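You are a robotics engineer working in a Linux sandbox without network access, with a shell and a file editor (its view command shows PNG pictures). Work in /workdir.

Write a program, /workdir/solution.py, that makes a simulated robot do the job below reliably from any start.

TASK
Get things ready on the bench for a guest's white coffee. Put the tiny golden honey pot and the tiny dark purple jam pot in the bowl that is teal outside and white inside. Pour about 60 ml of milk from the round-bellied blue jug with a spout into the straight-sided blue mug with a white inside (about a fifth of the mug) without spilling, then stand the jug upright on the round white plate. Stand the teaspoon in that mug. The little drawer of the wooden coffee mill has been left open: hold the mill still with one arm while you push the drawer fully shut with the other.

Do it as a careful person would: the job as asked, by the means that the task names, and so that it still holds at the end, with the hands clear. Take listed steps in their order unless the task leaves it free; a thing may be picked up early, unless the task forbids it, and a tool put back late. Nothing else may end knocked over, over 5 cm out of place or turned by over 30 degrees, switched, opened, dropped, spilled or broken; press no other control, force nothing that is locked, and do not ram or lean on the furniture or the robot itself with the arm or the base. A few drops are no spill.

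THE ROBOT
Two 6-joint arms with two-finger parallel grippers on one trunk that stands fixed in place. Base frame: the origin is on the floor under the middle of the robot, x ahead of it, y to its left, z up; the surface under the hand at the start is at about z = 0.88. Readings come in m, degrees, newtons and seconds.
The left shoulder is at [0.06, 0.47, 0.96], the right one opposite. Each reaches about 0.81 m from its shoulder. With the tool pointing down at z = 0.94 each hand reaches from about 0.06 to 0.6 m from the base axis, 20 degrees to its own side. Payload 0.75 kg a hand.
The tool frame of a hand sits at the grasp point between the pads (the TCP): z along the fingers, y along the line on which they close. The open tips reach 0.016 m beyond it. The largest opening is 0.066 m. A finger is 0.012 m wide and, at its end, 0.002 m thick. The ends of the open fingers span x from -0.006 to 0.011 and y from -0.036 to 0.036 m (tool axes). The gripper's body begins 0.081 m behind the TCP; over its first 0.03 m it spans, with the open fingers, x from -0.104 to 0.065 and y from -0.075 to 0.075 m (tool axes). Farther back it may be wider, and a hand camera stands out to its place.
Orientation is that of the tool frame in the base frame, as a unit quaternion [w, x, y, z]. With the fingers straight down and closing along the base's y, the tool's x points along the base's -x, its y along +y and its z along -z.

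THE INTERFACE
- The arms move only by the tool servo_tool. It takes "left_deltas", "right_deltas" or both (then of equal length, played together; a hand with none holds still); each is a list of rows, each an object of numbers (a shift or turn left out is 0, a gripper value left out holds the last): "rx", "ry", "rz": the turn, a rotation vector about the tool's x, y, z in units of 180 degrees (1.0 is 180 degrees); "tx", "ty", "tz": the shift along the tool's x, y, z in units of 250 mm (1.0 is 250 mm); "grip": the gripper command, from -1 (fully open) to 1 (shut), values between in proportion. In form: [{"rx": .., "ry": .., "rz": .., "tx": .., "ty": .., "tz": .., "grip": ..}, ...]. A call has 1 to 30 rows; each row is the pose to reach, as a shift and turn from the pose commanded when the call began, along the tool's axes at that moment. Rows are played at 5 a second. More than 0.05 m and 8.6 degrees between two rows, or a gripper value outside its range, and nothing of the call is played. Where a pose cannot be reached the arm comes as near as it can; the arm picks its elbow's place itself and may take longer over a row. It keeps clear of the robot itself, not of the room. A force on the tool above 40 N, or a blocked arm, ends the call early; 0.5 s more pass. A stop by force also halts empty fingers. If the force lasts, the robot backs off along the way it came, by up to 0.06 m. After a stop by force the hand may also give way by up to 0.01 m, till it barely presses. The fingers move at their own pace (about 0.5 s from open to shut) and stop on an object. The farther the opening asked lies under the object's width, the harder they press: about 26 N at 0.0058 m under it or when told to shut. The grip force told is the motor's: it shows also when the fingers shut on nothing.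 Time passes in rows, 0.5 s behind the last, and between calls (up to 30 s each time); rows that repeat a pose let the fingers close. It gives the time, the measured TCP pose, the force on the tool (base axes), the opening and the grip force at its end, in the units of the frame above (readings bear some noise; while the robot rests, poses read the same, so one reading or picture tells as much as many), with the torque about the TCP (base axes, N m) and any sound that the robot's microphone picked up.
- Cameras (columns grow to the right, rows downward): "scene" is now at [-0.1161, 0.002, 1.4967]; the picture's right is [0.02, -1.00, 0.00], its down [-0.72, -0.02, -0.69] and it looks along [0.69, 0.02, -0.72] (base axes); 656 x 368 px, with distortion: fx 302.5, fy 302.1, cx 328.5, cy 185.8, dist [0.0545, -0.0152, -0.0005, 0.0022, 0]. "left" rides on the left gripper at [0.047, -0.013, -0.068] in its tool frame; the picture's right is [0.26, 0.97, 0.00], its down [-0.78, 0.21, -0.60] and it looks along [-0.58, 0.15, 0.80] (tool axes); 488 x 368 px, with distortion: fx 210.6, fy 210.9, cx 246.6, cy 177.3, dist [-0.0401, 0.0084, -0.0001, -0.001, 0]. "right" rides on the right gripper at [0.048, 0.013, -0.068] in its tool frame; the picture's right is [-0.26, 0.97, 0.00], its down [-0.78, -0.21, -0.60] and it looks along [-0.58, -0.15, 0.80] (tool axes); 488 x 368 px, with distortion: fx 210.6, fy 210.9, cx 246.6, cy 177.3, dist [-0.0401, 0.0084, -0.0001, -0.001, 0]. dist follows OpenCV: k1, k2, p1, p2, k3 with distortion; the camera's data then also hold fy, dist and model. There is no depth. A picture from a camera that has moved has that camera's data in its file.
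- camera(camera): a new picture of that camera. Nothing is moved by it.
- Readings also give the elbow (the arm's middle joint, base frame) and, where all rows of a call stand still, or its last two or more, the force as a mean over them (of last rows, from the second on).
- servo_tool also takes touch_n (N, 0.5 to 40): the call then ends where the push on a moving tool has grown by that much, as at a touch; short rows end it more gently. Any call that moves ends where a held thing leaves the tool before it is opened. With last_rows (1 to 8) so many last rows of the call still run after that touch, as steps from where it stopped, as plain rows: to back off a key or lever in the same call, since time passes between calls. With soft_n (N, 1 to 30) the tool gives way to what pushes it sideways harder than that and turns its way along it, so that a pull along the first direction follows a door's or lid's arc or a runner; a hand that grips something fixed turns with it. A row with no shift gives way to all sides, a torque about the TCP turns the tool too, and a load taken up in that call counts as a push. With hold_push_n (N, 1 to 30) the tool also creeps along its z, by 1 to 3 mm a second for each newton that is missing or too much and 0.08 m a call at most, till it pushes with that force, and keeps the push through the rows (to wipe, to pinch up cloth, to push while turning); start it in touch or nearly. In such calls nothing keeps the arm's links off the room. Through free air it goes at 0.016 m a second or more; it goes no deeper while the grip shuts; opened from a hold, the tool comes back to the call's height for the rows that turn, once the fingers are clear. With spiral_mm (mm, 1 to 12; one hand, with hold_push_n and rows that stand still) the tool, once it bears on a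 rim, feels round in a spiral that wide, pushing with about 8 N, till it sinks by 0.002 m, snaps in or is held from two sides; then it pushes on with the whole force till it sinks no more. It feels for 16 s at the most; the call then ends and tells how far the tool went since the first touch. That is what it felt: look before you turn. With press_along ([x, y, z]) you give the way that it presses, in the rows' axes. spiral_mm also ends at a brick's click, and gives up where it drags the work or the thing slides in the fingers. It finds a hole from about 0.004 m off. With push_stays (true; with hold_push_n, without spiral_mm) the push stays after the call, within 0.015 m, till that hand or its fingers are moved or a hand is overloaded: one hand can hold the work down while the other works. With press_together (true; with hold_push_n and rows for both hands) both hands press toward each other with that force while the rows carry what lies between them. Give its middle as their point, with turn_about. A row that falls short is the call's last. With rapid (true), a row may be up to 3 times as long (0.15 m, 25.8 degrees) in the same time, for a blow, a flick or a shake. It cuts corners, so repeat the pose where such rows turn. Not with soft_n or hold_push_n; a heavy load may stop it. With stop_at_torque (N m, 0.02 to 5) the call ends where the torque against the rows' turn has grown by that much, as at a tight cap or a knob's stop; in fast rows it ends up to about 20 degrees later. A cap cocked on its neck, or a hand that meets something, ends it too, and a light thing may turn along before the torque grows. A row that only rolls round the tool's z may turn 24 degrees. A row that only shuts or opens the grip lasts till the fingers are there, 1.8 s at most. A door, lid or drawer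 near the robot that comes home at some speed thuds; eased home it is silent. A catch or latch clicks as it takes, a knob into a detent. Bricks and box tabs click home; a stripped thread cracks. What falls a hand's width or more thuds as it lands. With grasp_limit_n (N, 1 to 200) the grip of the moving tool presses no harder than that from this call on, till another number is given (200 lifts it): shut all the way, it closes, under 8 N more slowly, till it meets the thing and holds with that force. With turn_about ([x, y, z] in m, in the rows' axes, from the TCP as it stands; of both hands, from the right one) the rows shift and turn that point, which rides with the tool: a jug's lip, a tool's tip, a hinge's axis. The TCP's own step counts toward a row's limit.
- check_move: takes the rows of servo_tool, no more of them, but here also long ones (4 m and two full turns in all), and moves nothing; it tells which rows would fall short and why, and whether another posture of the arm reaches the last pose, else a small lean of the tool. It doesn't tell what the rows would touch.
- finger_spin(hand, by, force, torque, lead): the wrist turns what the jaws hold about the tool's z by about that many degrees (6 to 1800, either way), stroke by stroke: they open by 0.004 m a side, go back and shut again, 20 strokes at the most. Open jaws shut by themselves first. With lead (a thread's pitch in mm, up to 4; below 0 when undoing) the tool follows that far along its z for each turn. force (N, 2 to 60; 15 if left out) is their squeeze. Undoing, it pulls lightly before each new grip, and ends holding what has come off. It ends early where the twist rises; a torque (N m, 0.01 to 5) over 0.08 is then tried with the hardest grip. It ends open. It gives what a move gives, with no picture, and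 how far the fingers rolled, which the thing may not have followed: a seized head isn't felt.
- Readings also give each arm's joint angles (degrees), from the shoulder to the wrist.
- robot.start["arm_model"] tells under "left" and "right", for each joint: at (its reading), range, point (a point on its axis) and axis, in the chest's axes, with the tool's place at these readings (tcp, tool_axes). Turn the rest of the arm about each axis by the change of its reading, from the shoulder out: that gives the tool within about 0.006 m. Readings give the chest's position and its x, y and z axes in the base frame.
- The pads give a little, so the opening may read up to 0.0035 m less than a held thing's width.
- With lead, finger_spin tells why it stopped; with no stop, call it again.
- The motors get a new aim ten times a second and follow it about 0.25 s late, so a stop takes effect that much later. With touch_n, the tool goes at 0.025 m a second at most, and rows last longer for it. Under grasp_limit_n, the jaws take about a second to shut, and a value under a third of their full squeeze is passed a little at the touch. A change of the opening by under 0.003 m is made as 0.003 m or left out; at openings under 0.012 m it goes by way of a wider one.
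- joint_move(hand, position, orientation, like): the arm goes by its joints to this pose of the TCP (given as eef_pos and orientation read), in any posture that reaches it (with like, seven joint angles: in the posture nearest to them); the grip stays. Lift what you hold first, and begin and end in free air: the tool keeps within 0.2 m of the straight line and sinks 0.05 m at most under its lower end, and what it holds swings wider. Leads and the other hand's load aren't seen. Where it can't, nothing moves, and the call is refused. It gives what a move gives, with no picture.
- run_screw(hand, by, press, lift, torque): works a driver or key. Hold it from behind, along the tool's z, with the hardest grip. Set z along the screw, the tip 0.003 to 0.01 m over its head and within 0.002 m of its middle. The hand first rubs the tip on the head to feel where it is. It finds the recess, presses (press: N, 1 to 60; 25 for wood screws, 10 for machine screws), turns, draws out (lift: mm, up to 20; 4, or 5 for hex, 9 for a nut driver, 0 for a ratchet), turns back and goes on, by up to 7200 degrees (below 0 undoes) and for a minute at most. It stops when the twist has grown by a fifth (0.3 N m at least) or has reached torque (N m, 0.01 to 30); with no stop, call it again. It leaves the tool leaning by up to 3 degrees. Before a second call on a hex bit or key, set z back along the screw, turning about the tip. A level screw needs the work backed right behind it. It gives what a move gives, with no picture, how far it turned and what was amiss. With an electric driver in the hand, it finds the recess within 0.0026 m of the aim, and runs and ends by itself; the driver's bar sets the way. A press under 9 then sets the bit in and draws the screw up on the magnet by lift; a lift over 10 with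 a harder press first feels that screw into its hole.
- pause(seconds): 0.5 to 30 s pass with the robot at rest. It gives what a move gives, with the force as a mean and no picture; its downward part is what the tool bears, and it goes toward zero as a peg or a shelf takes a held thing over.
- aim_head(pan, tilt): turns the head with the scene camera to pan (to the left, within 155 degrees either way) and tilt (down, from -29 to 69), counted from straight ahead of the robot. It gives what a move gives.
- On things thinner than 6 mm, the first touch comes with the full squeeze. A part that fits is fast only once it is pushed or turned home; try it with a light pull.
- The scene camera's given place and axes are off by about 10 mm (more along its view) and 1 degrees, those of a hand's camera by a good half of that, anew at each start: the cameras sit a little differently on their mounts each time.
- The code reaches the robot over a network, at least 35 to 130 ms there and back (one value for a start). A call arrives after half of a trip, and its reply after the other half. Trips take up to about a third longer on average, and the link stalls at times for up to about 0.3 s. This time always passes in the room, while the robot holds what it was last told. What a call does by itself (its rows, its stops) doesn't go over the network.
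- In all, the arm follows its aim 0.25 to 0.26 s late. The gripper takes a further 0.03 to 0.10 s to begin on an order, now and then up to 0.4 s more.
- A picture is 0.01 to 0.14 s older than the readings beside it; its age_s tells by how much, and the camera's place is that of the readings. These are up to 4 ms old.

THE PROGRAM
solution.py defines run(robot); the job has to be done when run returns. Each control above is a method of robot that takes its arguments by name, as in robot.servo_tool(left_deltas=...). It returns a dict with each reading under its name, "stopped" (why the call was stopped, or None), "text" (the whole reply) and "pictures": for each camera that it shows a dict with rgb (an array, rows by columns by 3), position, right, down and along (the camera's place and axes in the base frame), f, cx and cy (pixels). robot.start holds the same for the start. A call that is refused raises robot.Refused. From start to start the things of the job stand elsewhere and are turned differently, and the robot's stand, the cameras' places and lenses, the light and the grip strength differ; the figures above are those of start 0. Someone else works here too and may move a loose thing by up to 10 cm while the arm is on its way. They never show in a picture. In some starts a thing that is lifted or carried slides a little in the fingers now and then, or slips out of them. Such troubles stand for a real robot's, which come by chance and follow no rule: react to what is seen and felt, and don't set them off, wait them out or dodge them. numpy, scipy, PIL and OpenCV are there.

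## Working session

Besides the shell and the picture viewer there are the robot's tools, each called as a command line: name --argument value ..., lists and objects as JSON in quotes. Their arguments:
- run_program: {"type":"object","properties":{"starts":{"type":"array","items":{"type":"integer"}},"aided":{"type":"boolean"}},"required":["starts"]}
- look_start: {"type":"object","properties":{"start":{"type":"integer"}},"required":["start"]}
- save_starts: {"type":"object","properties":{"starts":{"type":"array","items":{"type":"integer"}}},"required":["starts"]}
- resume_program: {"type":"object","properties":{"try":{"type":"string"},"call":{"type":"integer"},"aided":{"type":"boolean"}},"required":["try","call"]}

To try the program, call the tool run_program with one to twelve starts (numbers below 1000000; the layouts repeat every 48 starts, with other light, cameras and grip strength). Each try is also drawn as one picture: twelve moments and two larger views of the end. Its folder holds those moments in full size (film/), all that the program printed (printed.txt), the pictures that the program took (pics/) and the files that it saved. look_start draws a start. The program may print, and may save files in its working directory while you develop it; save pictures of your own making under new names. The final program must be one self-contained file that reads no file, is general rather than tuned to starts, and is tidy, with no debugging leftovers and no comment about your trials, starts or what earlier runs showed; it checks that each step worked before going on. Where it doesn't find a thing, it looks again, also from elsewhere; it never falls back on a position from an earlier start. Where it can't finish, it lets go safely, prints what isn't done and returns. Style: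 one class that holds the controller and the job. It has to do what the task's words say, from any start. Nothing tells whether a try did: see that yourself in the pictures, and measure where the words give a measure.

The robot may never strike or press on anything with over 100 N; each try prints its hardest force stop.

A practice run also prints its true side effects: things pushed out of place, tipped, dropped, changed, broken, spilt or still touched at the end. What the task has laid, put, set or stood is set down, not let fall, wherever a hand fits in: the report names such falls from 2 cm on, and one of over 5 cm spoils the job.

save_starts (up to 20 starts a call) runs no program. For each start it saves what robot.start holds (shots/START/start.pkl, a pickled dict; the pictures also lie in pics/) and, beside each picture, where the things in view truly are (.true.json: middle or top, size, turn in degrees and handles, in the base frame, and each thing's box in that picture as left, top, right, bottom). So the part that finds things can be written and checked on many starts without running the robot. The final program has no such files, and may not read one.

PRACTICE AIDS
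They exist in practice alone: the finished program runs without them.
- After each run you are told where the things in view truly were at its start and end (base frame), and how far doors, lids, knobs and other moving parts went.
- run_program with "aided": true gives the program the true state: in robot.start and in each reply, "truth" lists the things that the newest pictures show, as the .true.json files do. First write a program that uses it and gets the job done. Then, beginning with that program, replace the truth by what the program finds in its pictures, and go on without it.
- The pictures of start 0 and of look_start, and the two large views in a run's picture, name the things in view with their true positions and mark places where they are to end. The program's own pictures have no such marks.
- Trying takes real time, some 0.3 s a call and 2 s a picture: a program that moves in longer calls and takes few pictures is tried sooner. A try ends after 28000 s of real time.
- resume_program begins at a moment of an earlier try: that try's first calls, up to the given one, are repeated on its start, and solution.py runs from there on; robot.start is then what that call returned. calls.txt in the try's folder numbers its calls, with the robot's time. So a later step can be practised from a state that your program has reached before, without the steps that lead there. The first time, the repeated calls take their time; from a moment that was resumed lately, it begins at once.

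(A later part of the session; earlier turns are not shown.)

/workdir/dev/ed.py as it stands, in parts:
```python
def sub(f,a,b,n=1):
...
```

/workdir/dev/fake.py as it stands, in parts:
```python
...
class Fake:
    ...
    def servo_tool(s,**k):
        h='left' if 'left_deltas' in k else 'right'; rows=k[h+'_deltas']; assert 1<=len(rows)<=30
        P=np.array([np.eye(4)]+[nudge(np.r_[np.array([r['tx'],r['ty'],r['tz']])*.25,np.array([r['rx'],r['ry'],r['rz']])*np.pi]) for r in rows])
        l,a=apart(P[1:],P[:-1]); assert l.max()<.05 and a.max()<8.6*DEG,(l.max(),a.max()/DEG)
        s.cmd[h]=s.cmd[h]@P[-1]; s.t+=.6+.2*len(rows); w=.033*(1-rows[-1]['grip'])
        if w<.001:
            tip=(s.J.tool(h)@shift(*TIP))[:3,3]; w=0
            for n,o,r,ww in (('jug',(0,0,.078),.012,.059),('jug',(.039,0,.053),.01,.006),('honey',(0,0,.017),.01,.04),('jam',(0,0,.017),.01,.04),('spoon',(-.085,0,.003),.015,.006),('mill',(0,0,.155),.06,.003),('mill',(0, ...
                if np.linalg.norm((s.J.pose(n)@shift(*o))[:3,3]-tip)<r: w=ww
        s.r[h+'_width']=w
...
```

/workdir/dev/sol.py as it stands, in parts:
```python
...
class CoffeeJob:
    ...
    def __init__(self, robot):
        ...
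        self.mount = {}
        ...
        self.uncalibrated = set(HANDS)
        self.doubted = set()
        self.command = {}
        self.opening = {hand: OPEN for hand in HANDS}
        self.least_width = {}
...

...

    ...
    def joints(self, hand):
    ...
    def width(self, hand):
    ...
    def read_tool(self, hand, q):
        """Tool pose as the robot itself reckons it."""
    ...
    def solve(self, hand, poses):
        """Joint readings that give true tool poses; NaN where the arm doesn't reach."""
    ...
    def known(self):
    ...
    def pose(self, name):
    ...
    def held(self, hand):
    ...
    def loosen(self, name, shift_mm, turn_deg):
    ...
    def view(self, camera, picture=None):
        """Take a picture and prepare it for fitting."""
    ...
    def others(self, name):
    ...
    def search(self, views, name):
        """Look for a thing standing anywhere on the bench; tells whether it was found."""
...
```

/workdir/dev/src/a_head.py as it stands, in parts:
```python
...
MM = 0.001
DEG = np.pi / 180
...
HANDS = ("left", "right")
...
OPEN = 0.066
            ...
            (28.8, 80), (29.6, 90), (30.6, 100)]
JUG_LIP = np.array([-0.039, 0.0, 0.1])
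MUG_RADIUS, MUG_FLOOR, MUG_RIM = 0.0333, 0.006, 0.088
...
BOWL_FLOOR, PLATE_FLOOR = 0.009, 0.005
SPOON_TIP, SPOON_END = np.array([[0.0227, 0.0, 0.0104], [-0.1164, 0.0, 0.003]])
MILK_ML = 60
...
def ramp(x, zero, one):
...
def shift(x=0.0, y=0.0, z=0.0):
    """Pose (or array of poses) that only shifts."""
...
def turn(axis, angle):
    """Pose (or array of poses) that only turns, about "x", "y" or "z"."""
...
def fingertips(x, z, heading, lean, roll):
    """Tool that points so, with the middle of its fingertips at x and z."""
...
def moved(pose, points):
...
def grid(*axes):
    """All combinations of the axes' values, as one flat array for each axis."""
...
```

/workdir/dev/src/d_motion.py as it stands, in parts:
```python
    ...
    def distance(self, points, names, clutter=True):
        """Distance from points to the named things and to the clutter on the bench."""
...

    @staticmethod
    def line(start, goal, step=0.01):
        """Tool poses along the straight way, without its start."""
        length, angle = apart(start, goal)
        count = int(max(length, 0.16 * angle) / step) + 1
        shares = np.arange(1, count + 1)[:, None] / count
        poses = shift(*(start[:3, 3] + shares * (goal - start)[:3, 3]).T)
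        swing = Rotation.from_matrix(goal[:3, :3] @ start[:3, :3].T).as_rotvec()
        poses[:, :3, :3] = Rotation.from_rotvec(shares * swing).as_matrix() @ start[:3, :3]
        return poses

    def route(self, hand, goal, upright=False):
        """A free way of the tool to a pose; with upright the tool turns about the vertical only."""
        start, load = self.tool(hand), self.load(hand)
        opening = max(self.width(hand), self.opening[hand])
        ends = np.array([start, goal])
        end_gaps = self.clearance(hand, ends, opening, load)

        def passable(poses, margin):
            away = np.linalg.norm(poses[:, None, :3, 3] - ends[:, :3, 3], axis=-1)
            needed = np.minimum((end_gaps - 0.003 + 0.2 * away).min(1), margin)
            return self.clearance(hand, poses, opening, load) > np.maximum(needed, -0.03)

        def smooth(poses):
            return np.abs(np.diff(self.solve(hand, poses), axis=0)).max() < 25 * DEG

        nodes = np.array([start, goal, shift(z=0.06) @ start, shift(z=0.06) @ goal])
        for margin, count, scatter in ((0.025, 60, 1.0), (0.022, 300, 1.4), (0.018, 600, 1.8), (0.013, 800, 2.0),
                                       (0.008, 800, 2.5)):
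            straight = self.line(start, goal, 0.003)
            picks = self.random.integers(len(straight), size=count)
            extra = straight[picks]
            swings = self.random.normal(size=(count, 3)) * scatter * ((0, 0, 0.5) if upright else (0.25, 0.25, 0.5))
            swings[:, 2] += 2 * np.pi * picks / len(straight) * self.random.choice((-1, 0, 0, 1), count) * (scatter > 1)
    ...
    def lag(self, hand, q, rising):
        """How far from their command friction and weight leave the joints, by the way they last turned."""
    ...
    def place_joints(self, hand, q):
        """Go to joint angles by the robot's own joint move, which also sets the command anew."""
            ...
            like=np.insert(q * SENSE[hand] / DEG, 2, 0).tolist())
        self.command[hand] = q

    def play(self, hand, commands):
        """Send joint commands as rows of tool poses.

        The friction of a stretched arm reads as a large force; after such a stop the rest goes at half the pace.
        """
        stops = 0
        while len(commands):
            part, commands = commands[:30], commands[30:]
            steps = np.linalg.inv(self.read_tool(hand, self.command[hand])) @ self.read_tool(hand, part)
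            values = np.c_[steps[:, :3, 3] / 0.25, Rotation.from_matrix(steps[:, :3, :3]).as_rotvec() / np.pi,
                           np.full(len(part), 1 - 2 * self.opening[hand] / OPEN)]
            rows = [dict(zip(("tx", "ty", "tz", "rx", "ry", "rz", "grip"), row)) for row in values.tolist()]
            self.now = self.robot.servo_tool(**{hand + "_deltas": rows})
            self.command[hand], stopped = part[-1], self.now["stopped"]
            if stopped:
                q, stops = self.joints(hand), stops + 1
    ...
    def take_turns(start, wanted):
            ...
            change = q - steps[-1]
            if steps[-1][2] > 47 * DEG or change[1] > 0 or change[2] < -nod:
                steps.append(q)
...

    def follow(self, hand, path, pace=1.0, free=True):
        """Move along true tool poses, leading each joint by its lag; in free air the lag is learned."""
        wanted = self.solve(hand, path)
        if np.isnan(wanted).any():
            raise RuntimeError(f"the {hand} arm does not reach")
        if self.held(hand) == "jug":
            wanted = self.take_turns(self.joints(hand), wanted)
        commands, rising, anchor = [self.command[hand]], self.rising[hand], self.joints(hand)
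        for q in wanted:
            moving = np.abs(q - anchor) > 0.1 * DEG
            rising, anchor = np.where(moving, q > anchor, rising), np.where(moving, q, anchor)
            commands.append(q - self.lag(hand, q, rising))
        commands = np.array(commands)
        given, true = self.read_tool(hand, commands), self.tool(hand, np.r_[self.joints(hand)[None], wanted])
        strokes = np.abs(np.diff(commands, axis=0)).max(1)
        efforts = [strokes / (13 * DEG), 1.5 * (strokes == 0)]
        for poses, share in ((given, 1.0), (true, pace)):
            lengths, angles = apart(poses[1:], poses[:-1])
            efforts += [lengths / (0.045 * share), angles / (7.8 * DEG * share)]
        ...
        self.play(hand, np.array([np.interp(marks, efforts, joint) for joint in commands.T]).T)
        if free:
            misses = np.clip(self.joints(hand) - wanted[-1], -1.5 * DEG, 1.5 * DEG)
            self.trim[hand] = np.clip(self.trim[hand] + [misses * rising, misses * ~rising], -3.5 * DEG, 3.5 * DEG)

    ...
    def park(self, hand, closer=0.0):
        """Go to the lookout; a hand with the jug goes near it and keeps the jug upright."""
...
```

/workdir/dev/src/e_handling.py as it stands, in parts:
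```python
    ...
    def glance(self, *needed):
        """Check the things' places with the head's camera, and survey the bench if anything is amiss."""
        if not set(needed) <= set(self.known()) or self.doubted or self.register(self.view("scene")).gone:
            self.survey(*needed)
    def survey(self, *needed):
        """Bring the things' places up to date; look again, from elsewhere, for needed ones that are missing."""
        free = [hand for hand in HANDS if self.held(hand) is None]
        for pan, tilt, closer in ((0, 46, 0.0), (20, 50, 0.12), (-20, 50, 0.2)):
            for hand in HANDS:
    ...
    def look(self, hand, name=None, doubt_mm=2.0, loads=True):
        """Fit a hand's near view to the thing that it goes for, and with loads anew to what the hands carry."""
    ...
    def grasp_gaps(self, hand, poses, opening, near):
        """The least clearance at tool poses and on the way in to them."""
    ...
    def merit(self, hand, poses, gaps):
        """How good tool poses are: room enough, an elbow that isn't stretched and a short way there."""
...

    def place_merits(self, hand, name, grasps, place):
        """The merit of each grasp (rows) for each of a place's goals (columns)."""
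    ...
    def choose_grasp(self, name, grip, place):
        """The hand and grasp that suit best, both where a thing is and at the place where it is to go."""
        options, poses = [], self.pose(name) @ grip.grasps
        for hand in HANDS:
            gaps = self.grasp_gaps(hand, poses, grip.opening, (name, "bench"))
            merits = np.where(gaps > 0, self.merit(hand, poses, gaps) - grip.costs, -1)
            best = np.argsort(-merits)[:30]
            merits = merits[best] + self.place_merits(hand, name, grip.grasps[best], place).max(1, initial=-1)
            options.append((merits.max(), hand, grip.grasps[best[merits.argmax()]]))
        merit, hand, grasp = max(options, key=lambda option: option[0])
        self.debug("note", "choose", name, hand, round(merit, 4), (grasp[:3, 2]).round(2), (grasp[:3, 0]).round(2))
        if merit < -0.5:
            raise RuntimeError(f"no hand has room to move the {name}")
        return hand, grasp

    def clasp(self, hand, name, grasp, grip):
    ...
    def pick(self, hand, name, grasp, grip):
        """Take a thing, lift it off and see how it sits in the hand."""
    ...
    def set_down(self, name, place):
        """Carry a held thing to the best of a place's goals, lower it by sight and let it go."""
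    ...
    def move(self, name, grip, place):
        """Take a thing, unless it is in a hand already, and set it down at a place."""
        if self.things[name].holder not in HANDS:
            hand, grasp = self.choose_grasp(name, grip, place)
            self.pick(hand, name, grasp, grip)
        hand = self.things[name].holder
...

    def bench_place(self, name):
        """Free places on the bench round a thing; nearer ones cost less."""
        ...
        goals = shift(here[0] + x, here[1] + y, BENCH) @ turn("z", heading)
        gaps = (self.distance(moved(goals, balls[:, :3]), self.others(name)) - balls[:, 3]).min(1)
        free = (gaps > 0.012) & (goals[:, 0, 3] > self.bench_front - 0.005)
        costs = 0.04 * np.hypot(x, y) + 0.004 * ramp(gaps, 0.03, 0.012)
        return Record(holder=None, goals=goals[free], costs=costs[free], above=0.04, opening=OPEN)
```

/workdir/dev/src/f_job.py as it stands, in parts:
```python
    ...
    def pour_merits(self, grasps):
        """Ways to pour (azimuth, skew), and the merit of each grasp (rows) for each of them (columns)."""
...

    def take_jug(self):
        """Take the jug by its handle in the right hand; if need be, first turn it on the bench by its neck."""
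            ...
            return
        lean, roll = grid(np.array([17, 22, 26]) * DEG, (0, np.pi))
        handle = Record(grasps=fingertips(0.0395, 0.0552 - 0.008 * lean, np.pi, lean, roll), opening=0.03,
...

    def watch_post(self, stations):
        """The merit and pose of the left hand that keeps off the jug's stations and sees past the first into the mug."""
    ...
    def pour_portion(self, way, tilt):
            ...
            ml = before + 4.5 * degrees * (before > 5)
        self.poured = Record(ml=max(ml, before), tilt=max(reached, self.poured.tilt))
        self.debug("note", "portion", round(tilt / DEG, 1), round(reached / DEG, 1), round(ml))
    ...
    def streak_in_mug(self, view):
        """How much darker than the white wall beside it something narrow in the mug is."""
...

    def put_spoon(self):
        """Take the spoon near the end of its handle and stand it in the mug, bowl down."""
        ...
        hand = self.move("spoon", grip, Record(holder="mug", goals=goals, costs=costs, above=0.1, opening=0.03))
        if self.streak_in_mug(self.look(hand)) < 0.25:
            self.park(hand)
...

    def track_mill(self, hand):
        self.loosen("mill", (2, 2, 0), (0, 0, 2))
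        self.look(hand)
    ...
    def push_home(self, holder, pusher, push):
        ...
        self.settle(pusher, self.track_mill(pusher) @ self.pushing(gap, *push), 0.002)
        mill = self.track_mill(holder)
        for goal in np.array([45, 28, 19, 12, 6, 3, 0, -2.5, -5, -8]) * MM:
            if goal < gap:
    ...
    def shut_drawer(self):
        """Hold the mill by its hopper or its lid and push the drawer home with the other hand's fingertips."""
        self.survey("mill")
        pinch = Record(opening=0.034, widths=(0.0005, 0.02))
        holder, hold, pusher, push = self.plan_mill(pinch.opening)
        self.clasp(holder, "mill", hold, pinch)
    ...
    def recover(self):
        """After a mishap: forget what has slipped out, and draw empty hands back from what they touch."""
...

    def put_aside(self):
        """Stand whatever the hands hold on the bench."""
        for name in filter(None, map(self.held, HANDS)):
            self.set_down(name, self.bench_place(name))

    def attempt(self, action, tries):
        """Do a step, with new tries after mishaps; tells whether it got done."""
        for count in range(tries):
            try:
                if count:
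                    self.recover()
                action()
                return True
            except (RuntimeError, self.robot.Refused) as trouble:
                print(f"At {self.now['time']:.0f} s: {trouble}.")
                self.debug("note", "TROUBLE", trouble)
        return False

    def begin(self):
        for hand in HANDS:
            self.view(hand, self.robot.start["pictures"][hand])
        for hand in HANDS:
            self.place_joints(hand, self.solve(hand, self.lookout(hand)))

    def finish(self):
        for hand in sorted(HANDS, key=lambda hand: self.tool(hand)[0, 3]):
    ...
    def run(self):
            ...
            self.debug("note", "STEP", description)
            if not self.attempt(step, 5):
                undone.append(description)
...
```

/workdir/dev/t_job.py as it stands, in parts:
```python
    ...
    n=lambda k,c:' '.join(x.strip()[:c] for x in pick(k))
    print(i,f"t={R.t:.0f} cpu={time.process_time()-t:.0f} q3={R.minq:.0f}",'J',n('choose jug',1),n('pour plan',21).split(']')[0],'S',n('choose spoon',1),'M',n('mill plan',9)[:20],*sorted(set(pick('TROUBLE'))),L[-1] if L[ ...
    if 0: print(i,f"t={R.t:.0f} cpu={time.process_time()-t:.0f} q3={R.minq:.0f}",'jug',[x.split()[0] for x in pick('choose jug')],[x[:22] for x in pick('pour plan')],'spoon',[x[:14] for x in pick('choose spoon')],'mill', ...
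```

```bash
cd /workdir; for r in 016_start99 016_start71 016_start106 013_start37 014_start42; do echo == $r; grep -B7 -m2 "TROUBLE the .* is not" runs/$r/log.txt | grep -v settle | cut -c1-150 | tail -9; done; grep -h "places" runs/016_start99/log.txt | grep -o "mill=[^d]*"; grep -h "places" runs/016_start71/log.txt runs/016_start106/log.txt | grep -o "honey=[^j]*"
```

```text
== 016_start99
  [68] t=208.3 cpu=14 left drawer:0.87 mill:0.90 
  [69] t=208.3 cpu=14 right mill:0.79 
  places plate=[ 362. -308.]/-0 bowl=[366. 442.]/-0 mug=[ 402. -134.]/-171 jug=[ 361. -306.]/-16 mill=[508.  63.]/-25 drawer=[483.   9.]/-25 honey=[38
 t=208.3 mill plan 0.0239 left [[0.282, -0.076, -0.956], [-0.053, 0.012, 0.168]] 0.029 [120.  60.  90.  25.]
      #168 servo l n=11 t=213.9 p=[0.4492, 0.111, 1.1058] w=0.034 g=0.1 F=[-18.3, 17.0, -14.6] q=[42, 28, 42, 2, 94, -86] 
  [70] t=213.9 cpu=15 left mug:0.46 GONE mill
 t=213.9 TROUBLE the mill is not where it was
== 016_start71
      #10 servo l n=1 t=15.4 p=[0.3421, 0.2168, 0.9769] w=0.0661 g=0.0 F=[-9.3, 5.2, -2.6] q=[34, 1, 107, 18, 66, -61] 
      #11 servo l n=2 t=16.3 p=[0.3431, 0.2079, 0.9465] w=0.0661 g=0.0 F=[2.1, -0.2, 7.4] q=[35, 4, 109, 18, 60, -62] 
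      #12 servo l n=1 t=17.1 p=[0.3411, 0.2084, 0.9449] w=0.0661 g=0.0 F=[2.6, -1.7, 5.1] q=[35, 4, 110, 18, 60, -62] 
      #13 servo l n=1 t=17.8 p=[0.3414, 0.2085, 0.9449] w=0.0661 g=0.2 F=[-1.4, 0.3, -7.2] q=[35, 4, 110, 18, 60, -62] 
  [14] t=17.8 cpu=6 left jug:0.88 GONE honey spoon
 t=17.8 TROUBLE the honey is not where it was
== 016_start106
  [14] t=17.1 cpu=7 left drawer:0.70 jam:0.98 mill:0.89 GONE honey
 t=17.1 TROUBLE the honey is not where it was
--
  [61] t=180.6 cpu=14 left  
      #145 servo l n=3 t=182.3 p=[0.3669, -0.0472, 0.8919] w=0.0255 g=0.0 F=[-13.0, 16.0, 1.9] q=[52, 37, 76, 36, 43, -64]  stops so far: 8, the harde
      #146 servo l n=1 t=183.3 p=[0.3682, -0.0495, 0.892] w=0.0255 g=0.0 F=[-14.1, 16.4, 0.1] q=[52, 37, 75, 36, 44, -64]  stops so far: 8, the hardes
      #147 servo l n=1 t=184.1 p=[0.3676, -0.047, 0.8904] w=0.0255 g=0.0 F=[11.7, -16.6, -5.4] q=[51, 37, 75, 36, 44, -64]  stops so far: 8, the harde
  [62] t=184.1 cpu=14 left mug:0.59 GONE spoon
 t=184.1 TROUBLE the spoon is not where it was
== 013_start37
  [52] t=176.3 cpu=13 left plate:0.67 GONE spoon
 t=176.3 TROUBLE the spoon is not where it was
--
      #183 servo l n=1 t=224.4 p=[0.2679, 0.3544, 1.1741] w=0.0655 g=0.1 F=[-5.8, 1.0, -6.6] q=[15, -29, 98, 17, 97, -44]  left joints allow a turn ab
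  [65] t=224.4 cpu=16 scene bowl:0.80 drawer:0.55 mill:0.80 mug:0.89 plate:0.91 
 t=224.4 mill plan 0.0245 right [[-0.696, 0.696, -0.174], [0.069, -0.072, 0.107]] 0.0 [ 60.  70. 270.   0.]
      #185 servo r n=15 t=228.6 p=[0.488, 0.0636, 0.9963] w=0.0339 g=0.1 F=[1.2, 2.8, 5.2] q=[61, 41, 74, -108, 38, 25]  right joints allow a turn abo
  [66] t=228.6 cpu=16 right mill:0.08 
 t=228.6 TROUBLE the mill is not where it was
== 014_start42
  [11] t=5.2 cpu=6 left drawer:0.67 mill:0.61 
  [12] t=5.2 cpu=6 right drawer:0.82 mill:0.64 
  places plate=[ 458. -310.]/0 bowl=[491. 421.]/-0 mug=[ 479. -131.]/179 jug=[363.  29.]/-107 mill=[593.  72.]/-152 drawer=[566. 125.]/-152 honey=[357
 t=5.2 mill plan 0.0246 right [[-0.47, -0.814, -0.342], [0.065, 0.074, 0.109]] 0.0 [ 90.  70. 225.  25.]
      #7 servo r n=14 t=14.6 p=[0.5677, -0.0831, 1.0029] w=0.0341 g=0.0 F=[-23.0, -11.6, -1.1] q=[22, 42, 60, 72, 63, -3]  right joints allow a turn a
  [13] t=14.6 cpu=7 right  GONE mill
 t=14.6 TROUBLE the mill is not where it was
mill=[509.  69.]/-25 
mill=[508.  63.]/-25 
mill=[438.  86.]/-19 
mill=[442.  90.]/-17 
honey=[344. 196.]/-0 
honey=[423. 210.]/0 
honey=[380. 474.]/45 
honey=[380. 474.]/45 
honey=[367. 307.]/0 
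honey=[371. 213.]/-0 
honey=[456. 482.]/75 
honey=[456. 482.]/75 
honey=[456. 483.]/75 
```

```bash
cd /workdir; for r in 016_start71 016_start106; do echo == $r; grep -A22 -m1 "choose honey" runs/$r/log.txt | grep -v settle | cut -c1-110 | head -12; done; cd dev; R=../runs/016_start71; python3 m.py /tmp/a.png 3 0.5 $R/ov_013*.jpg $R/ov_014*.jpg $R/film/01*.png ../runs/016_start106/ov_013*.jpg ../runs/016_start106/ov_014*.jpg ../runs/016_start99/ov_070*.jpg; ls $R/film
```

```text
== 016_start71
 t=5.4 choose honey left 0.0189 [-0.   -0.26 -0.97] [ 0.    0.97 -0.26]
      #7 servo l n=8 t=13.6 p=[0.3334, 0.2117, 0.9772] w=0.0661 g=0.0 F=[-10.6, 8.4, -4.3] q=[35, 0, 108, 17, 
  [13] t=13.6 cpu=6 left honey:0.95 jug:0.90 mug:0.65 plate:0.81 GONE spoon
      #9 servo l n=1 t=14.5 p=[0.3401, 0.2149, 0.9762] w=0.0661 g=0.1 F=[-12.1, 6.5, -4.5] q=[34, 1, 107, 17, 
      #10 servo l n=1 t=15.4 p=[0.3421, 0.2168, 0.9769] w=0.0661 g=0.0 F=[-9.3, 5.2, -2.6] q=[34, 1, 107, 18, 
      #11 servo l n=2 t=16.3 p=[0.3431, 0.2079, 0.9465] w=0.0661 g=0.0 F=[2.1, -0.2, 7.4] q=[35, 4, 109, 18, 6
      #12 servo l n=1 t=17.1 p=[0.3411, 0.2084, 0.9449] w=0.0661 g=0.0 F=[2.6, -1.7, 5.1] q=[35, 4, 110, 18, 6
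      #13 servo l n=1 t=17.8 p=[0.3414, 0.2085, 0.9449] w=0.0661 g=0.2 F=[-1.4, 0.3, -7.2] q=[35, 4, 110, 18, 
  [14] t=17.8 cpu=6 left jug:0.88 GONE honey spoon
 t=17.8 TROUBLE the honey is not where it was
      #15 servo l n=1 t=18.7 p=[0.3424, 0.2085, 0.9458] w=0.0661 g=0.0 F=[1.2, 0.1, -7.3] q=[35, 4, 109, 18, 6
      #16 servo l n=6 t=20.5 p=[0.3413, 0.2268, 1.0123] w=0.0661 g=0.1 F=[-0.9, -0.8, -9.3] q=[33, -2, 103, 16
== 016_start106
 t=4.8 choose honey left 0.0199 [-0.  0. -1.] [-0.5   0.87  0.  ]
      #7 servo l n=8 t=13.2 p=[0.3648, 0.3104, 0.9751] w=0.0661 g=0.0 F=[-11.9, 7.3, -3.5] q=[29, 1, 105, -2, 
  [13] t=13.2 cpu=6 left drawer:0.74 honey:0.81 jam:0.97 mill:0.87 mug:0.59 
      #9 servo l n=1 t=14.3 p=[0.3714, 0.3113, 0.9744] w=0.0661 g=0.1 F=[-12.6, 6.5, -1.9] q=[28, 2, 104, -2, 
      #10 servo l n=2 t=15.4 p=[0.3735, 0.3113, 0.9415] w=0.0661 g=0.0 F=[2.1, -1.8, 6.2] q=[28, 4, 108, -2, 7
      #11 servo l n=1 t=16.3 p=[0.372, 0.3121, 0.9404] w=0.0661 g=0.1 F=[13.7, -6.4, -1.9] q=[28, 4, 108, -2, 
      #12 servo l n=1 t=17.1 p=[0.3705, 0.3124, 0.9422] w=0.0661 g=0.1 F=[14.8, -7.2, 0.0] q=[28, 4, 108, -2, 
  [14] t=17.1 cpu=7 left drawer:0.70 jam:0.98 mill:0.89 GONE honey
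 t=17.1 TROUBLE the honey is not where it was
      #14 servo l n=1 t=18.2 p=[0.3701, 0.3125, 0.9421] w=0.0661 g=0.2 F=[13.3, -6.7, -0.7] q=[28, 4, 108, -2,
      #15 servo l n=6 t=20.1 p=[0.3692, 0.3121, 1.0133] w=0.0661 g=0.1 F=[-1.0, -0.1, -9.7] q=[28, 0, 99, -2, 
      #16 servo l n=7 t=22.1 p=[0.2641, 0.3651, 1.168] w=0.0661 g=0.0 F=[0.2, -2.2, -10.2] q=[18, -28, 97, 10,
00_0s.png
01_14s.png
02_33s.png
03_47s.png
04_70s.png
05_91s.png
06_116s.png
07_138s.png
08_163s.png
09_195s.png
10_239s.png
11_253s.png
```

```bash
cd /workdir/dev; python3 - <<'E'
from ed import sub
import re
s=open('src/d_motion.py').read()
a=s.index('    def play(self'); b=s.index('    @staticmethod\n    def take_turns')
s=s[:a]+'''    def play(self, hand, commands):
        """Send joint commands as rows of tool poses; after a stop the arm is left at ease where it is."""
        for part in np.split(commands, range(30, len(commands), 30)):
            steps = np.linalg.inv(self.read_tool(hand, self.command[hand])) @ self.read_tool(hand, part)
            values = np.c_[steps[:, :3, 3] / 0.25, Rotation.from_matrix(steps[:, :3, :3]).as_rotvec() / np.pi,
                           np.full(len(part), 1 - 2 * self.opening[hand] / OPEN)]
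            rows = [dict(zip(("tx", "ty", "tz", "rx", "ry", "rz", "grip"), row)) for row in values.tolist()]
            self.now = self.robot.servo_tool(**{hand + "_deltas": rows})
            self.command[hand], stopped = part[-1], self.now["stopped"]
            if stopped:
                q = self.joints(hand)
                self.place_joints(hand, q - (self.lag(hand, q, True) + self.lag(hand, q, False)) / 2)
                raise RuntimeError(f"the {hand} arm was {stopped.split(';')[0]}")

'''+s[b:]
open('src/d_motion.py','w').write(s)
sub('src/d_motion.py','''        self.command[hand] = q
''','''        self.command[hand] = self.joints(hand) if self.now["stopped"] else q
''')
sub('src/d_motion.py','''    @staticmethod
    def take_turns(start, wanted):
        """Joint angles along a way on which a stretched arm never lifts its shoulder while its elbow bends.

        With a load, the friction of that move reads as a large force.
        """
''','''    def take_turns(self, start, wanted):
        """Joint angles along a way on which a stretched arm never lifts its shoulder while its elbow bends.

        With a heavy load, the friction of that move reads as a force that stops the arm.
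        """
''')
sub('src/d_motion.py','steps[-1][2] > 47 * DEG','steps[-1][2] > self.stretched')
sub('src/d_motion.py','''    def follow(self, hand, path, pace=1.0, free=True):
        """Move along true tool poses, leading each joint by its lag; in free air the lag is learned."""
        wanted = self.solve(hand, path)
        if np.isnan(wanted).any():
            raise RuntimeError(f"the {hand} arm does not reach")
        if self.held(hand) == "jug":
''','''    def lead(self, hand, wanted, pace):
        """Move through joint angles, leading each joint by its lag."""
        if self.held(hand) == "jug":
''')
sub('src/d_motion.py','''        if free:
            misses = np.clip(self.joints(hand) - wanted[-1], -1.5 * DEG, 1.5 * DEG)
''','''
    def follow(self, hand, path, pace=1.0, free=True):
        """Move along true tool poses. In free air the lag is learned, and a stop by friction is gone through slowly."""
        wanted = self.solve(hand, path)
        if np.isnan(wanted).any():
            raise RuntimeError(f"the {hand} arm does not reach")
        for stops in range(3):
            try:
                self.lead(hand, wanted, pace / (1 + stops))
                break
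            except RuntimeError as trouble:
                if stops == 2 or not free or "force" not in str(trouble) or self.joints(hand)[2] > 50 * DEG:
                    raise
                self.stretched = 52 * DEG
                wanted = wanted[np.abs(wanted - self.joints(hand)).max(1).argmin():]
        if free:
            rising, misses = self.rising[hand], np.clip(self.joints(hand) - wanted[-1], -1.5 * DEG, 1.5 * DEG)
''')
sub('src/a_head.py','''        self.poured =''','''        self.stretched = 43 * DEG
        self.poured =''')
sub('src/a_head.py','''        self.doubted = set()
''','''        self.doubted = set()
        self.troubled = False
''')
# handling
sub('src/e_handling.py','or self.doubted or self.register','or self.troubled or self.register')
sub('src/e_handling.py','''        free = [hand for hand in HANDS if self.held(hand) is None]
''','''        free, self.troubled = [hand for hand in HANDS if self.held(hand) is None], False
        for name in self.doubted:
            self.search([self.view("scene")], name)
''')
sub('src/e_handling.py','''    def place_merits(self''','''    def grasp_merits(self, hand, name, stands, grip):
        """The merit of each of a grip's grasps (columns) on a thing at each of some poses (rows)."""
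        poses = stands[:, None] @ grip.grasps
        gaps = self.grasp_gaps(hand, poses, grip.opening, (name, "bench"))
        return np.where(gaps > 0, self.merit(hand, poses, gaps) - grip.costs, -1)

    def place_merits(self''')
sub('src/e_handling.py','''        """The hand and grasp that suit best, both where a thing is and at the place where it is to go."""
        options, poses = [], self.pose(name) @ grip.grasps
        for hand in HANDS:
            gaps = self.grasp_gaps(hand, poses, grip.opening, (name, "bench"))
            merits = np.where(gaps > 0, self.merit(hand, poses, gaps) - grip.costs, -1)
''','''        """The merit, hand and grasp that suit best, both where a thing is and at the place where it is to go."""
        options = []
        for hand in HANDS:
            merits = self.grasp_merits(hand, name, self.pose(name)[None], grip)[0]
''')
sub('src/e_handling.py','''        merit, hand, grasp = max(options, key=lambda option: option[0])
        self.debug("note", "choose", name, hand, round(merit, 4), (grasp[:3, 2]).round(2), (grasp[:3, 0]).round(2))
        if merit < -0.5:
            raise RuntimeError(f"no hand has room to move the {name}")
        return hand, grasp
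''','''        return max(options, key=lambda option: option[0])
''')
sub('src/e_handling.py','''            hand, grasp = self.choose_grasp(name, grip, place)
''','''            merit, hand, grasp = self.choose_grasp(name, grip, place)
            self.debug("note", "choose", name, hand, round(merit, 4), grasp[:3, 2].round(2), grasp[:3, 0].round(2), grasp[:3, 3].round(3))
            if merit < -0.5:
                raise RuntimeError(f"no hand has room to move the {name}")
''')
sub('src/e_handling.py','def bench_place(self, name):','def bench_place(self, name, opening):')
sub('src/e_handling.py','''        gaps = (self.distance(moved(goals, balls[:, :3]), self.others(name)) - balls[:, 3]).min(1)
        free = (gaps > 0.012) & (goals[:, 0, 3] > self.bench_front - 0.005)
''','''        centres = moved(goals, balls[:, :3])
        gaps = (self.distance(centres, self.others(name)) - balls[:, 3]).min(1)
        free = (gaps > 0.012) & (np.median(centres[..., 0], 1) > self.bench_front - 0.005)
''')
sub('src/e_handling.py','''above=0.04, opening=OPEN)
''','''above=0.04, opening=opening)

    def rearrange(self, name, grip, merits):
        """Move a thing to a place on the bench where it is easier to take; merits rates its poses for that."""
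        place = self.bench_place(name, grip.opening)
        place.costs = place.costs - 2 * merits(place.goals)
        best = np.argsort(place.costs)[:80]
        place.goals, place.costs = place.goals[best], place.costs[best]
        self.look(self.move(name, grip, place), name)
''')
# job
sub('src/f_job.py','''    def take_jug(self):''','''    def check_unhooked(self):
        """Neither the jug nor the drawer may be moved while the drawer's handle passes through the jug's."""
        if {"jug", "drawer"} <= set(self.known()):
            if self.distance(moved(self.pose("jug"), JUG_LOOP[None]), ["drawer"], clutter=False) < 0.008:
                raise RuntimeError("the handles of the jug and the drawer are hooked into each other")

    def take_jug(self):''')
sub('src/a_head.py','JUG_LIP = np.array([-0.039, 0.0, 0.1])','JUG_LIP, JUG_LOOP = np.array([[-0.039, 0.0, 0.1], [0.048, 0.0, 0.05]])')
s=open('src/f_job.py').read()
a=s.index('        lean, roll = grid(np.array([17, 22, 26])'); b=s.index('    def watch_post')
s=s[:a]+'''        self.check_unhooked()
        lean, roll = grid(np.array([17, 22, 26]) * DEG, (0, np.pi))
        grasps = fingertips(0.0395, 0.0552 - 0.008 * lean, np.pi, lean, roll)
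        prospects = self.pour_merits(grasps)[1].max(1) - 0.02 * np.abs(lean - 22 * DEG)
        self.debug("note", "prospects", prospects.round(4))
        if prospects.max() < -0.5:
            raise RuntimeError("the mug is out of reach")
        handle = Record(grasps=grasps, costs=prospects.max() - prospects, opening=0.03, widths=(0.002, 0.016))
        heading, lean, roll = grid(np.r_[-40:41:20, 140:221:20] * DEG, np.array([5, 20, 35, 45]) * DEG, (0, np.pi))
        neck = Record(grasps=fingertips(0, 0.08, heading, lean, roll) @ shift(z=0.004), opening=OPEN,
                      costs=0.002 * np.abs(np.sin(heading)) + 0.002 * lean, widths=(0.05, 0.064))

        def merits(stands):
            elbows = np.nan_to_num(self.solve("right", shift(z=0.03) @ stands[:, None] @ grasps)[..., 2])
            return self.grasp_merits("right", "jug", stands, handle) - 0.025 * ramp(elbows, 52 * DEG, 28 * DEG)

        for least in (0.002, -0.008):
            if self.things["jug"].holder in HANDS or merits(self.pose("jug")[None]).max() < least:
                self.rearrange("jug", neck, lambda stands: merits(stands).max(1))
                self.park("left")
        choices = merits(self.pose("jug")[None])[0]
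        self.debug("note", "handle grasps", choices.round(4))
        if choices.max() < -0.5:
            raise RuntimeError("the jug's handle is out of reach")
        self.pick("right", "jug", grasps[choices.argmax()], handle)

'''+s[b:]
a=s.index('    def put_spoon'); b=s.index('        if self.streak_in_mug(self.look(hand))')
s=s[:a]+'''    @staticmethod
    def spoon_grip(alongs, leans, opening):
        along, lean, roll = grid(np.array(alongs) * MM, np.array(leans) * DEG, (0, np.pi))
        return Record(grasps=fingertips(along, 0.0005 + 0.005 * np.abs(np.sin(lean)), 0.0, lean, roll),
                      costs=0.001 * roll - 0.05 * along, opening=opening, widths=(0.0012, 0.013))

    def free_spoon(self, grip, place):
        """Take a spoon that lies awkwardly anywhere by its handle, and lay it where the grip for the mug suits."""
        grips = {}
        for hand in HANDS:
            prospects = self.place_merits(hand, "spoon", grip.grasps, place).max(1)
            best = np.argsort(-prospects)[:6]
            grips[hand] = Record(grasps=grip.grasps[best], costs=-prospects[best], opening=grip.opening)
        self.rearrange("spoon", self.spoon_grip(range(-100, -29, 10), range(-45, 46, 15), 0.019),
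                       lambda stands: np.max([self.grasp_merits(hand, "spoon", stands, grips[hand]) for hand in HANDS], (0, 2)))

    def put_spoon(self):
        """Take the spoon by its handle and stand it in the mug, bowl down and leaning away from the mill."""
        if self.things["spoon"].holder == "mug":
            return
        self.glance("spoon", "mug")
        grip = self.spoon_grip((-86, -76), (0, 15, 30, 40, 50), 0.026)
        side, lean, spin = grid(np.arange(12) * 30 * DEG, np.array([8, 15]) * DEG, np.arange(8) * 45 * DEG)
        goals = (turn("z", side) @ shift(z=MUG_FLOOR + 0.003) @ turn("y", np.pi / 2 + lean) @ turn("x", spin)
                 @ shift(*-SPOON_TIP))
        place = Record(holder="mug", goals=goals, costs=-0.01 * lean, above=0.1, opening=0.03)
        if "mill" in self.known():
            ends = moved(self.pose("mug") @ turn("z", side), np.array([[-0.045, 0.0, 0.11]]))[:, 0]
            place.costs -= 0.06 * self.distance(ends, ["mill"], clutter=False).clip(0, 0.25)
        if self.things["spoon"].holder is None and self.choose_grasp("spoon", grip, place)[0] < -0.5:
            self.free_spoon(grip, place)
        hand = self.move("spoon", grip, place)
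'''+s[b:]
a=s.index('    def put_aside'); b=s.index('    def begin')
s=s[:a]+'''    def put_aside(self):
        """Stand whatever the hands hold on the bench."""
        for hand in filter(self.held, HANDS):
            self.set_down(self.held(hand), self.bench_place(self.held(hand), min(self.width(hand) + 0.024, OPEN)))

    def attempt(self, action, tries):
        """Do a step, with new tries after mishaps, and with empty hands after a repeated one; tells whether it got done."""
        troubles = []
        while len(troubles) < tries and (not troubles or troubles.count(troubles[-1]) < 4):
            try:
                if troubles:
                    self.recover()
                    if troubles.count(troubles[-1]) == 3:
                        self.put_aside()
                action()
                return True
            except (RuntimeError, self.robot.Refused) as trouble:
                if str(trouble) not in troubles:
                    print(f"At {self.now['time']:.0f} s: {trouble}.")
                self.debug("note", "TROUBLE", trouble)
                troubles.append(str(trouble))
                self.troubled = True
        return False

'''+s[b:]
s=s.replace('self.attempt(step, 5)','self.attempt(step, 7)')
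s=s.replace('''    def track_mill(self, hand):
        self.loosen("mill", (2, 2, 0), (0, 0, 2))''','''    def track_mill(self, hand, doubt=2):
        self.loosen("mill", (doubt, doubt, 0), (0, 0, doubt))''')
s=s.replace('''        self.track_mill(holder)
        self.push_home''','''        self.track_mill(holder, 4)
        self.push_home''')
s=s.replace('''        self.survey("mill")
        pinch =''','''        self.survey("mill")
        self.check_unhooked()
        pinch =''')
open('src/f_job.py','w').write(s)
sub('src/a_head.py','SPOON_TIP, SPOON_END = np.array([[0.0227, 0.0, 0.0104], [-0.1164, 0.0, 0.003]])','SPOON_TIP = np.array([0.0227, 0.0, 0.0104])')
sub('t_job.py',"n('choose spoon',1)","n('choose spoon',13)")
sub('fake.py',"('spoon',(-.085,0,.003),.015,.006)","('spoon',(-.065,0,.003),.04,.006)")
E
python3 build.py; export OMP_NUM_THREADS=1; (python3 t_job.py $(seq 0 2 47) > /tmp/j0.txt 2>&1 &) ; timeout 570 python3 t_job.py $(seq 1 2 47) > /tmp/j1.txt 2>&1; sleep 5; sort -n /tmp/j0.txt /tmp/j1.txt | cut -c1-200
```

```text
                                        ~~~~~^^
                                        ~~~~~^^
                      ^^^^^^^^^^^^^^
                      ^^^^^^^^^^^^^^
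              ~~~~~~~~~^^^^^^^^^^^^^^^^^^^^
           ~~~~~~~~~~~~^^^^^^^^^
           ~~~~~~~~~~~~^^^^^^^^^
    action()
    action()
    if not self.attempt(step, 5):
    if not self.attempt(step, 5):
    if steps[-1][2] > self.stretched or change[1] > 0 or change[2] < -nod:
    if steps[-1][2] > self.stretched or change[1] > 0 or change[2] < -nod:
    self.follow(hand, self.line(self.tool(hand), goal, 0.003), pace, free)
    self.follow(hand, self.line(self.tool(hand), goal, 0.003), pace, free)
    self.lead(hand, wanted, pace / (1 + stops))
    self.lead(hand, wanted, pace / (1 + stops))
    self.look(self.move("jug", neck, place), "jug")
    self.pick("right", "jug", handle.grasps[choices.argmax()], handle)
    self.pick(hand, name, grasp, grip)
    self.slide(hand, shift(z=0.03) @ self.tool(hand), 0.3)
    self.slide(hand, shift(z=0.03) @ self.tool(hand), 0.3)
    self.take_jug()
    self.take_jug()
    wanted = self.take_turns(self.joints(hand), wanted)
    wanted = self.take_turns(self.joints(hand), wanted)
    with contextlib.redirect_stdout(o): J.run()
    with contextlib.redirect_stdout(o): J.run()
    ~~~~~~^^
    ~~~~~~^^
    ~~~~~~~~~^^^^^^^^^^^^^^^^^^^^^^^^^
    ~~~~~~~~~^^^^^^^^^^^^^^^^^^^^^^^^^^^^^^^^^^
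    ~~~~~~~~~^^^^^^^^^^^^^^^^^^^^^^^^^^^^^^^^^^
    ~~~~~~~~~^^^^^^^^^^^^^^^^^^^^^^^^^^^^^^^^^^^^^^^^^^^^^^^^^^^^^^^^^
    ~~~~~~~~~~^^^^^^^^^^^^^^^^^^^^^^^^^^^^^^^^^^^^^^^^^^^^
    ~~~~~~~~~~^^^^^^^^^^^^^^^^^^^^^^^^^^^^^^^^^^^^^^^^^^^^
    ~~~~~~~~~~~^^^^^^^^^^^^^^^^^^^^^^^^^^^^^^^^^^^^^^^^^^^^^^^^^^^^^^^^^^^
    ~~~~~~~~~~~^^^^^^^^^^^^^^^^^^^^^^^^^^^^^^^^^^^^^^^^^^^^^^^^^^^^^^^^^^^
    ~~~~~~~~~~~~~^^
    ~~~~~~~~~~~~~^^
  File "/workdir/dev/sol.py", line 1005, in take_turns
  File "/workdir/dev/sol.py", line 1005, in take_turns
  File "/workdir/dev/sol.py", line 1017, in lead
  File "/workdir/dev/sol.py", line 1017, in lead
  File "/workdir/dev/sol.py", line 1044, in follow
  File "/workdir/dev/sol.py", line 1044, in follow
  File "/workdir/dev/sol.py", line 1067, in slide
  File "/workdir/dev/sol.py", line 1067, in slide
  File "/workdir/dev/sol.py", line 1222, in pick
  File "/workdir/dev/sol.py", line 1222, in pick
  File "/workdir/dev/sol.py", line 1262, in move
  File "/workdir/dev/sol.py", line 1354, in take_jug
  File "/workdir/dev/sol.py", line 1360, in take_jug
  File "/workdir/dev/sol.py", line 1451, in pour_milk
  File "/workdir/dev/sol.py", line 1451, in pour_milk
  File "/workdir/dev/sol.py", line 1649, in attempt
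  File "/workdir/dev/sol.py", line 1649, in attempt
  File "/workdir/dev/sol.py", line 1677, in run
  File "/workdir/dev/sol.py", line 1677, in run
  File "/workdir/dev/t_job.py", line 7, in <module>
  File "/workdir/dev/t_job.py", line 7, in <module>
AttributeError: 'CoffeeJob' object has no attribute 'stretched'
AttributeError: 'CoffeeJob' object has no attribute 'stretched'
Traceback (most recent call last):
Traceback (most recent call last):Traceback (most recent call last):
  File "<stdin>", line 67, in <module>
  File "/workdir/dev/ed.py", line 2, in sub
    f='/workdir/dev/'+f; s=open(f).read(); assert s.count(a)>=1,(f,a); open(f,'w').write(s.replace(a,b) if n==0 else s.replace(a,b,n))
                                                  ^^^^^^^^^^^^^
AssertionError: ('/workdir/dev/src/a_head.py', '        self.poured =')
```

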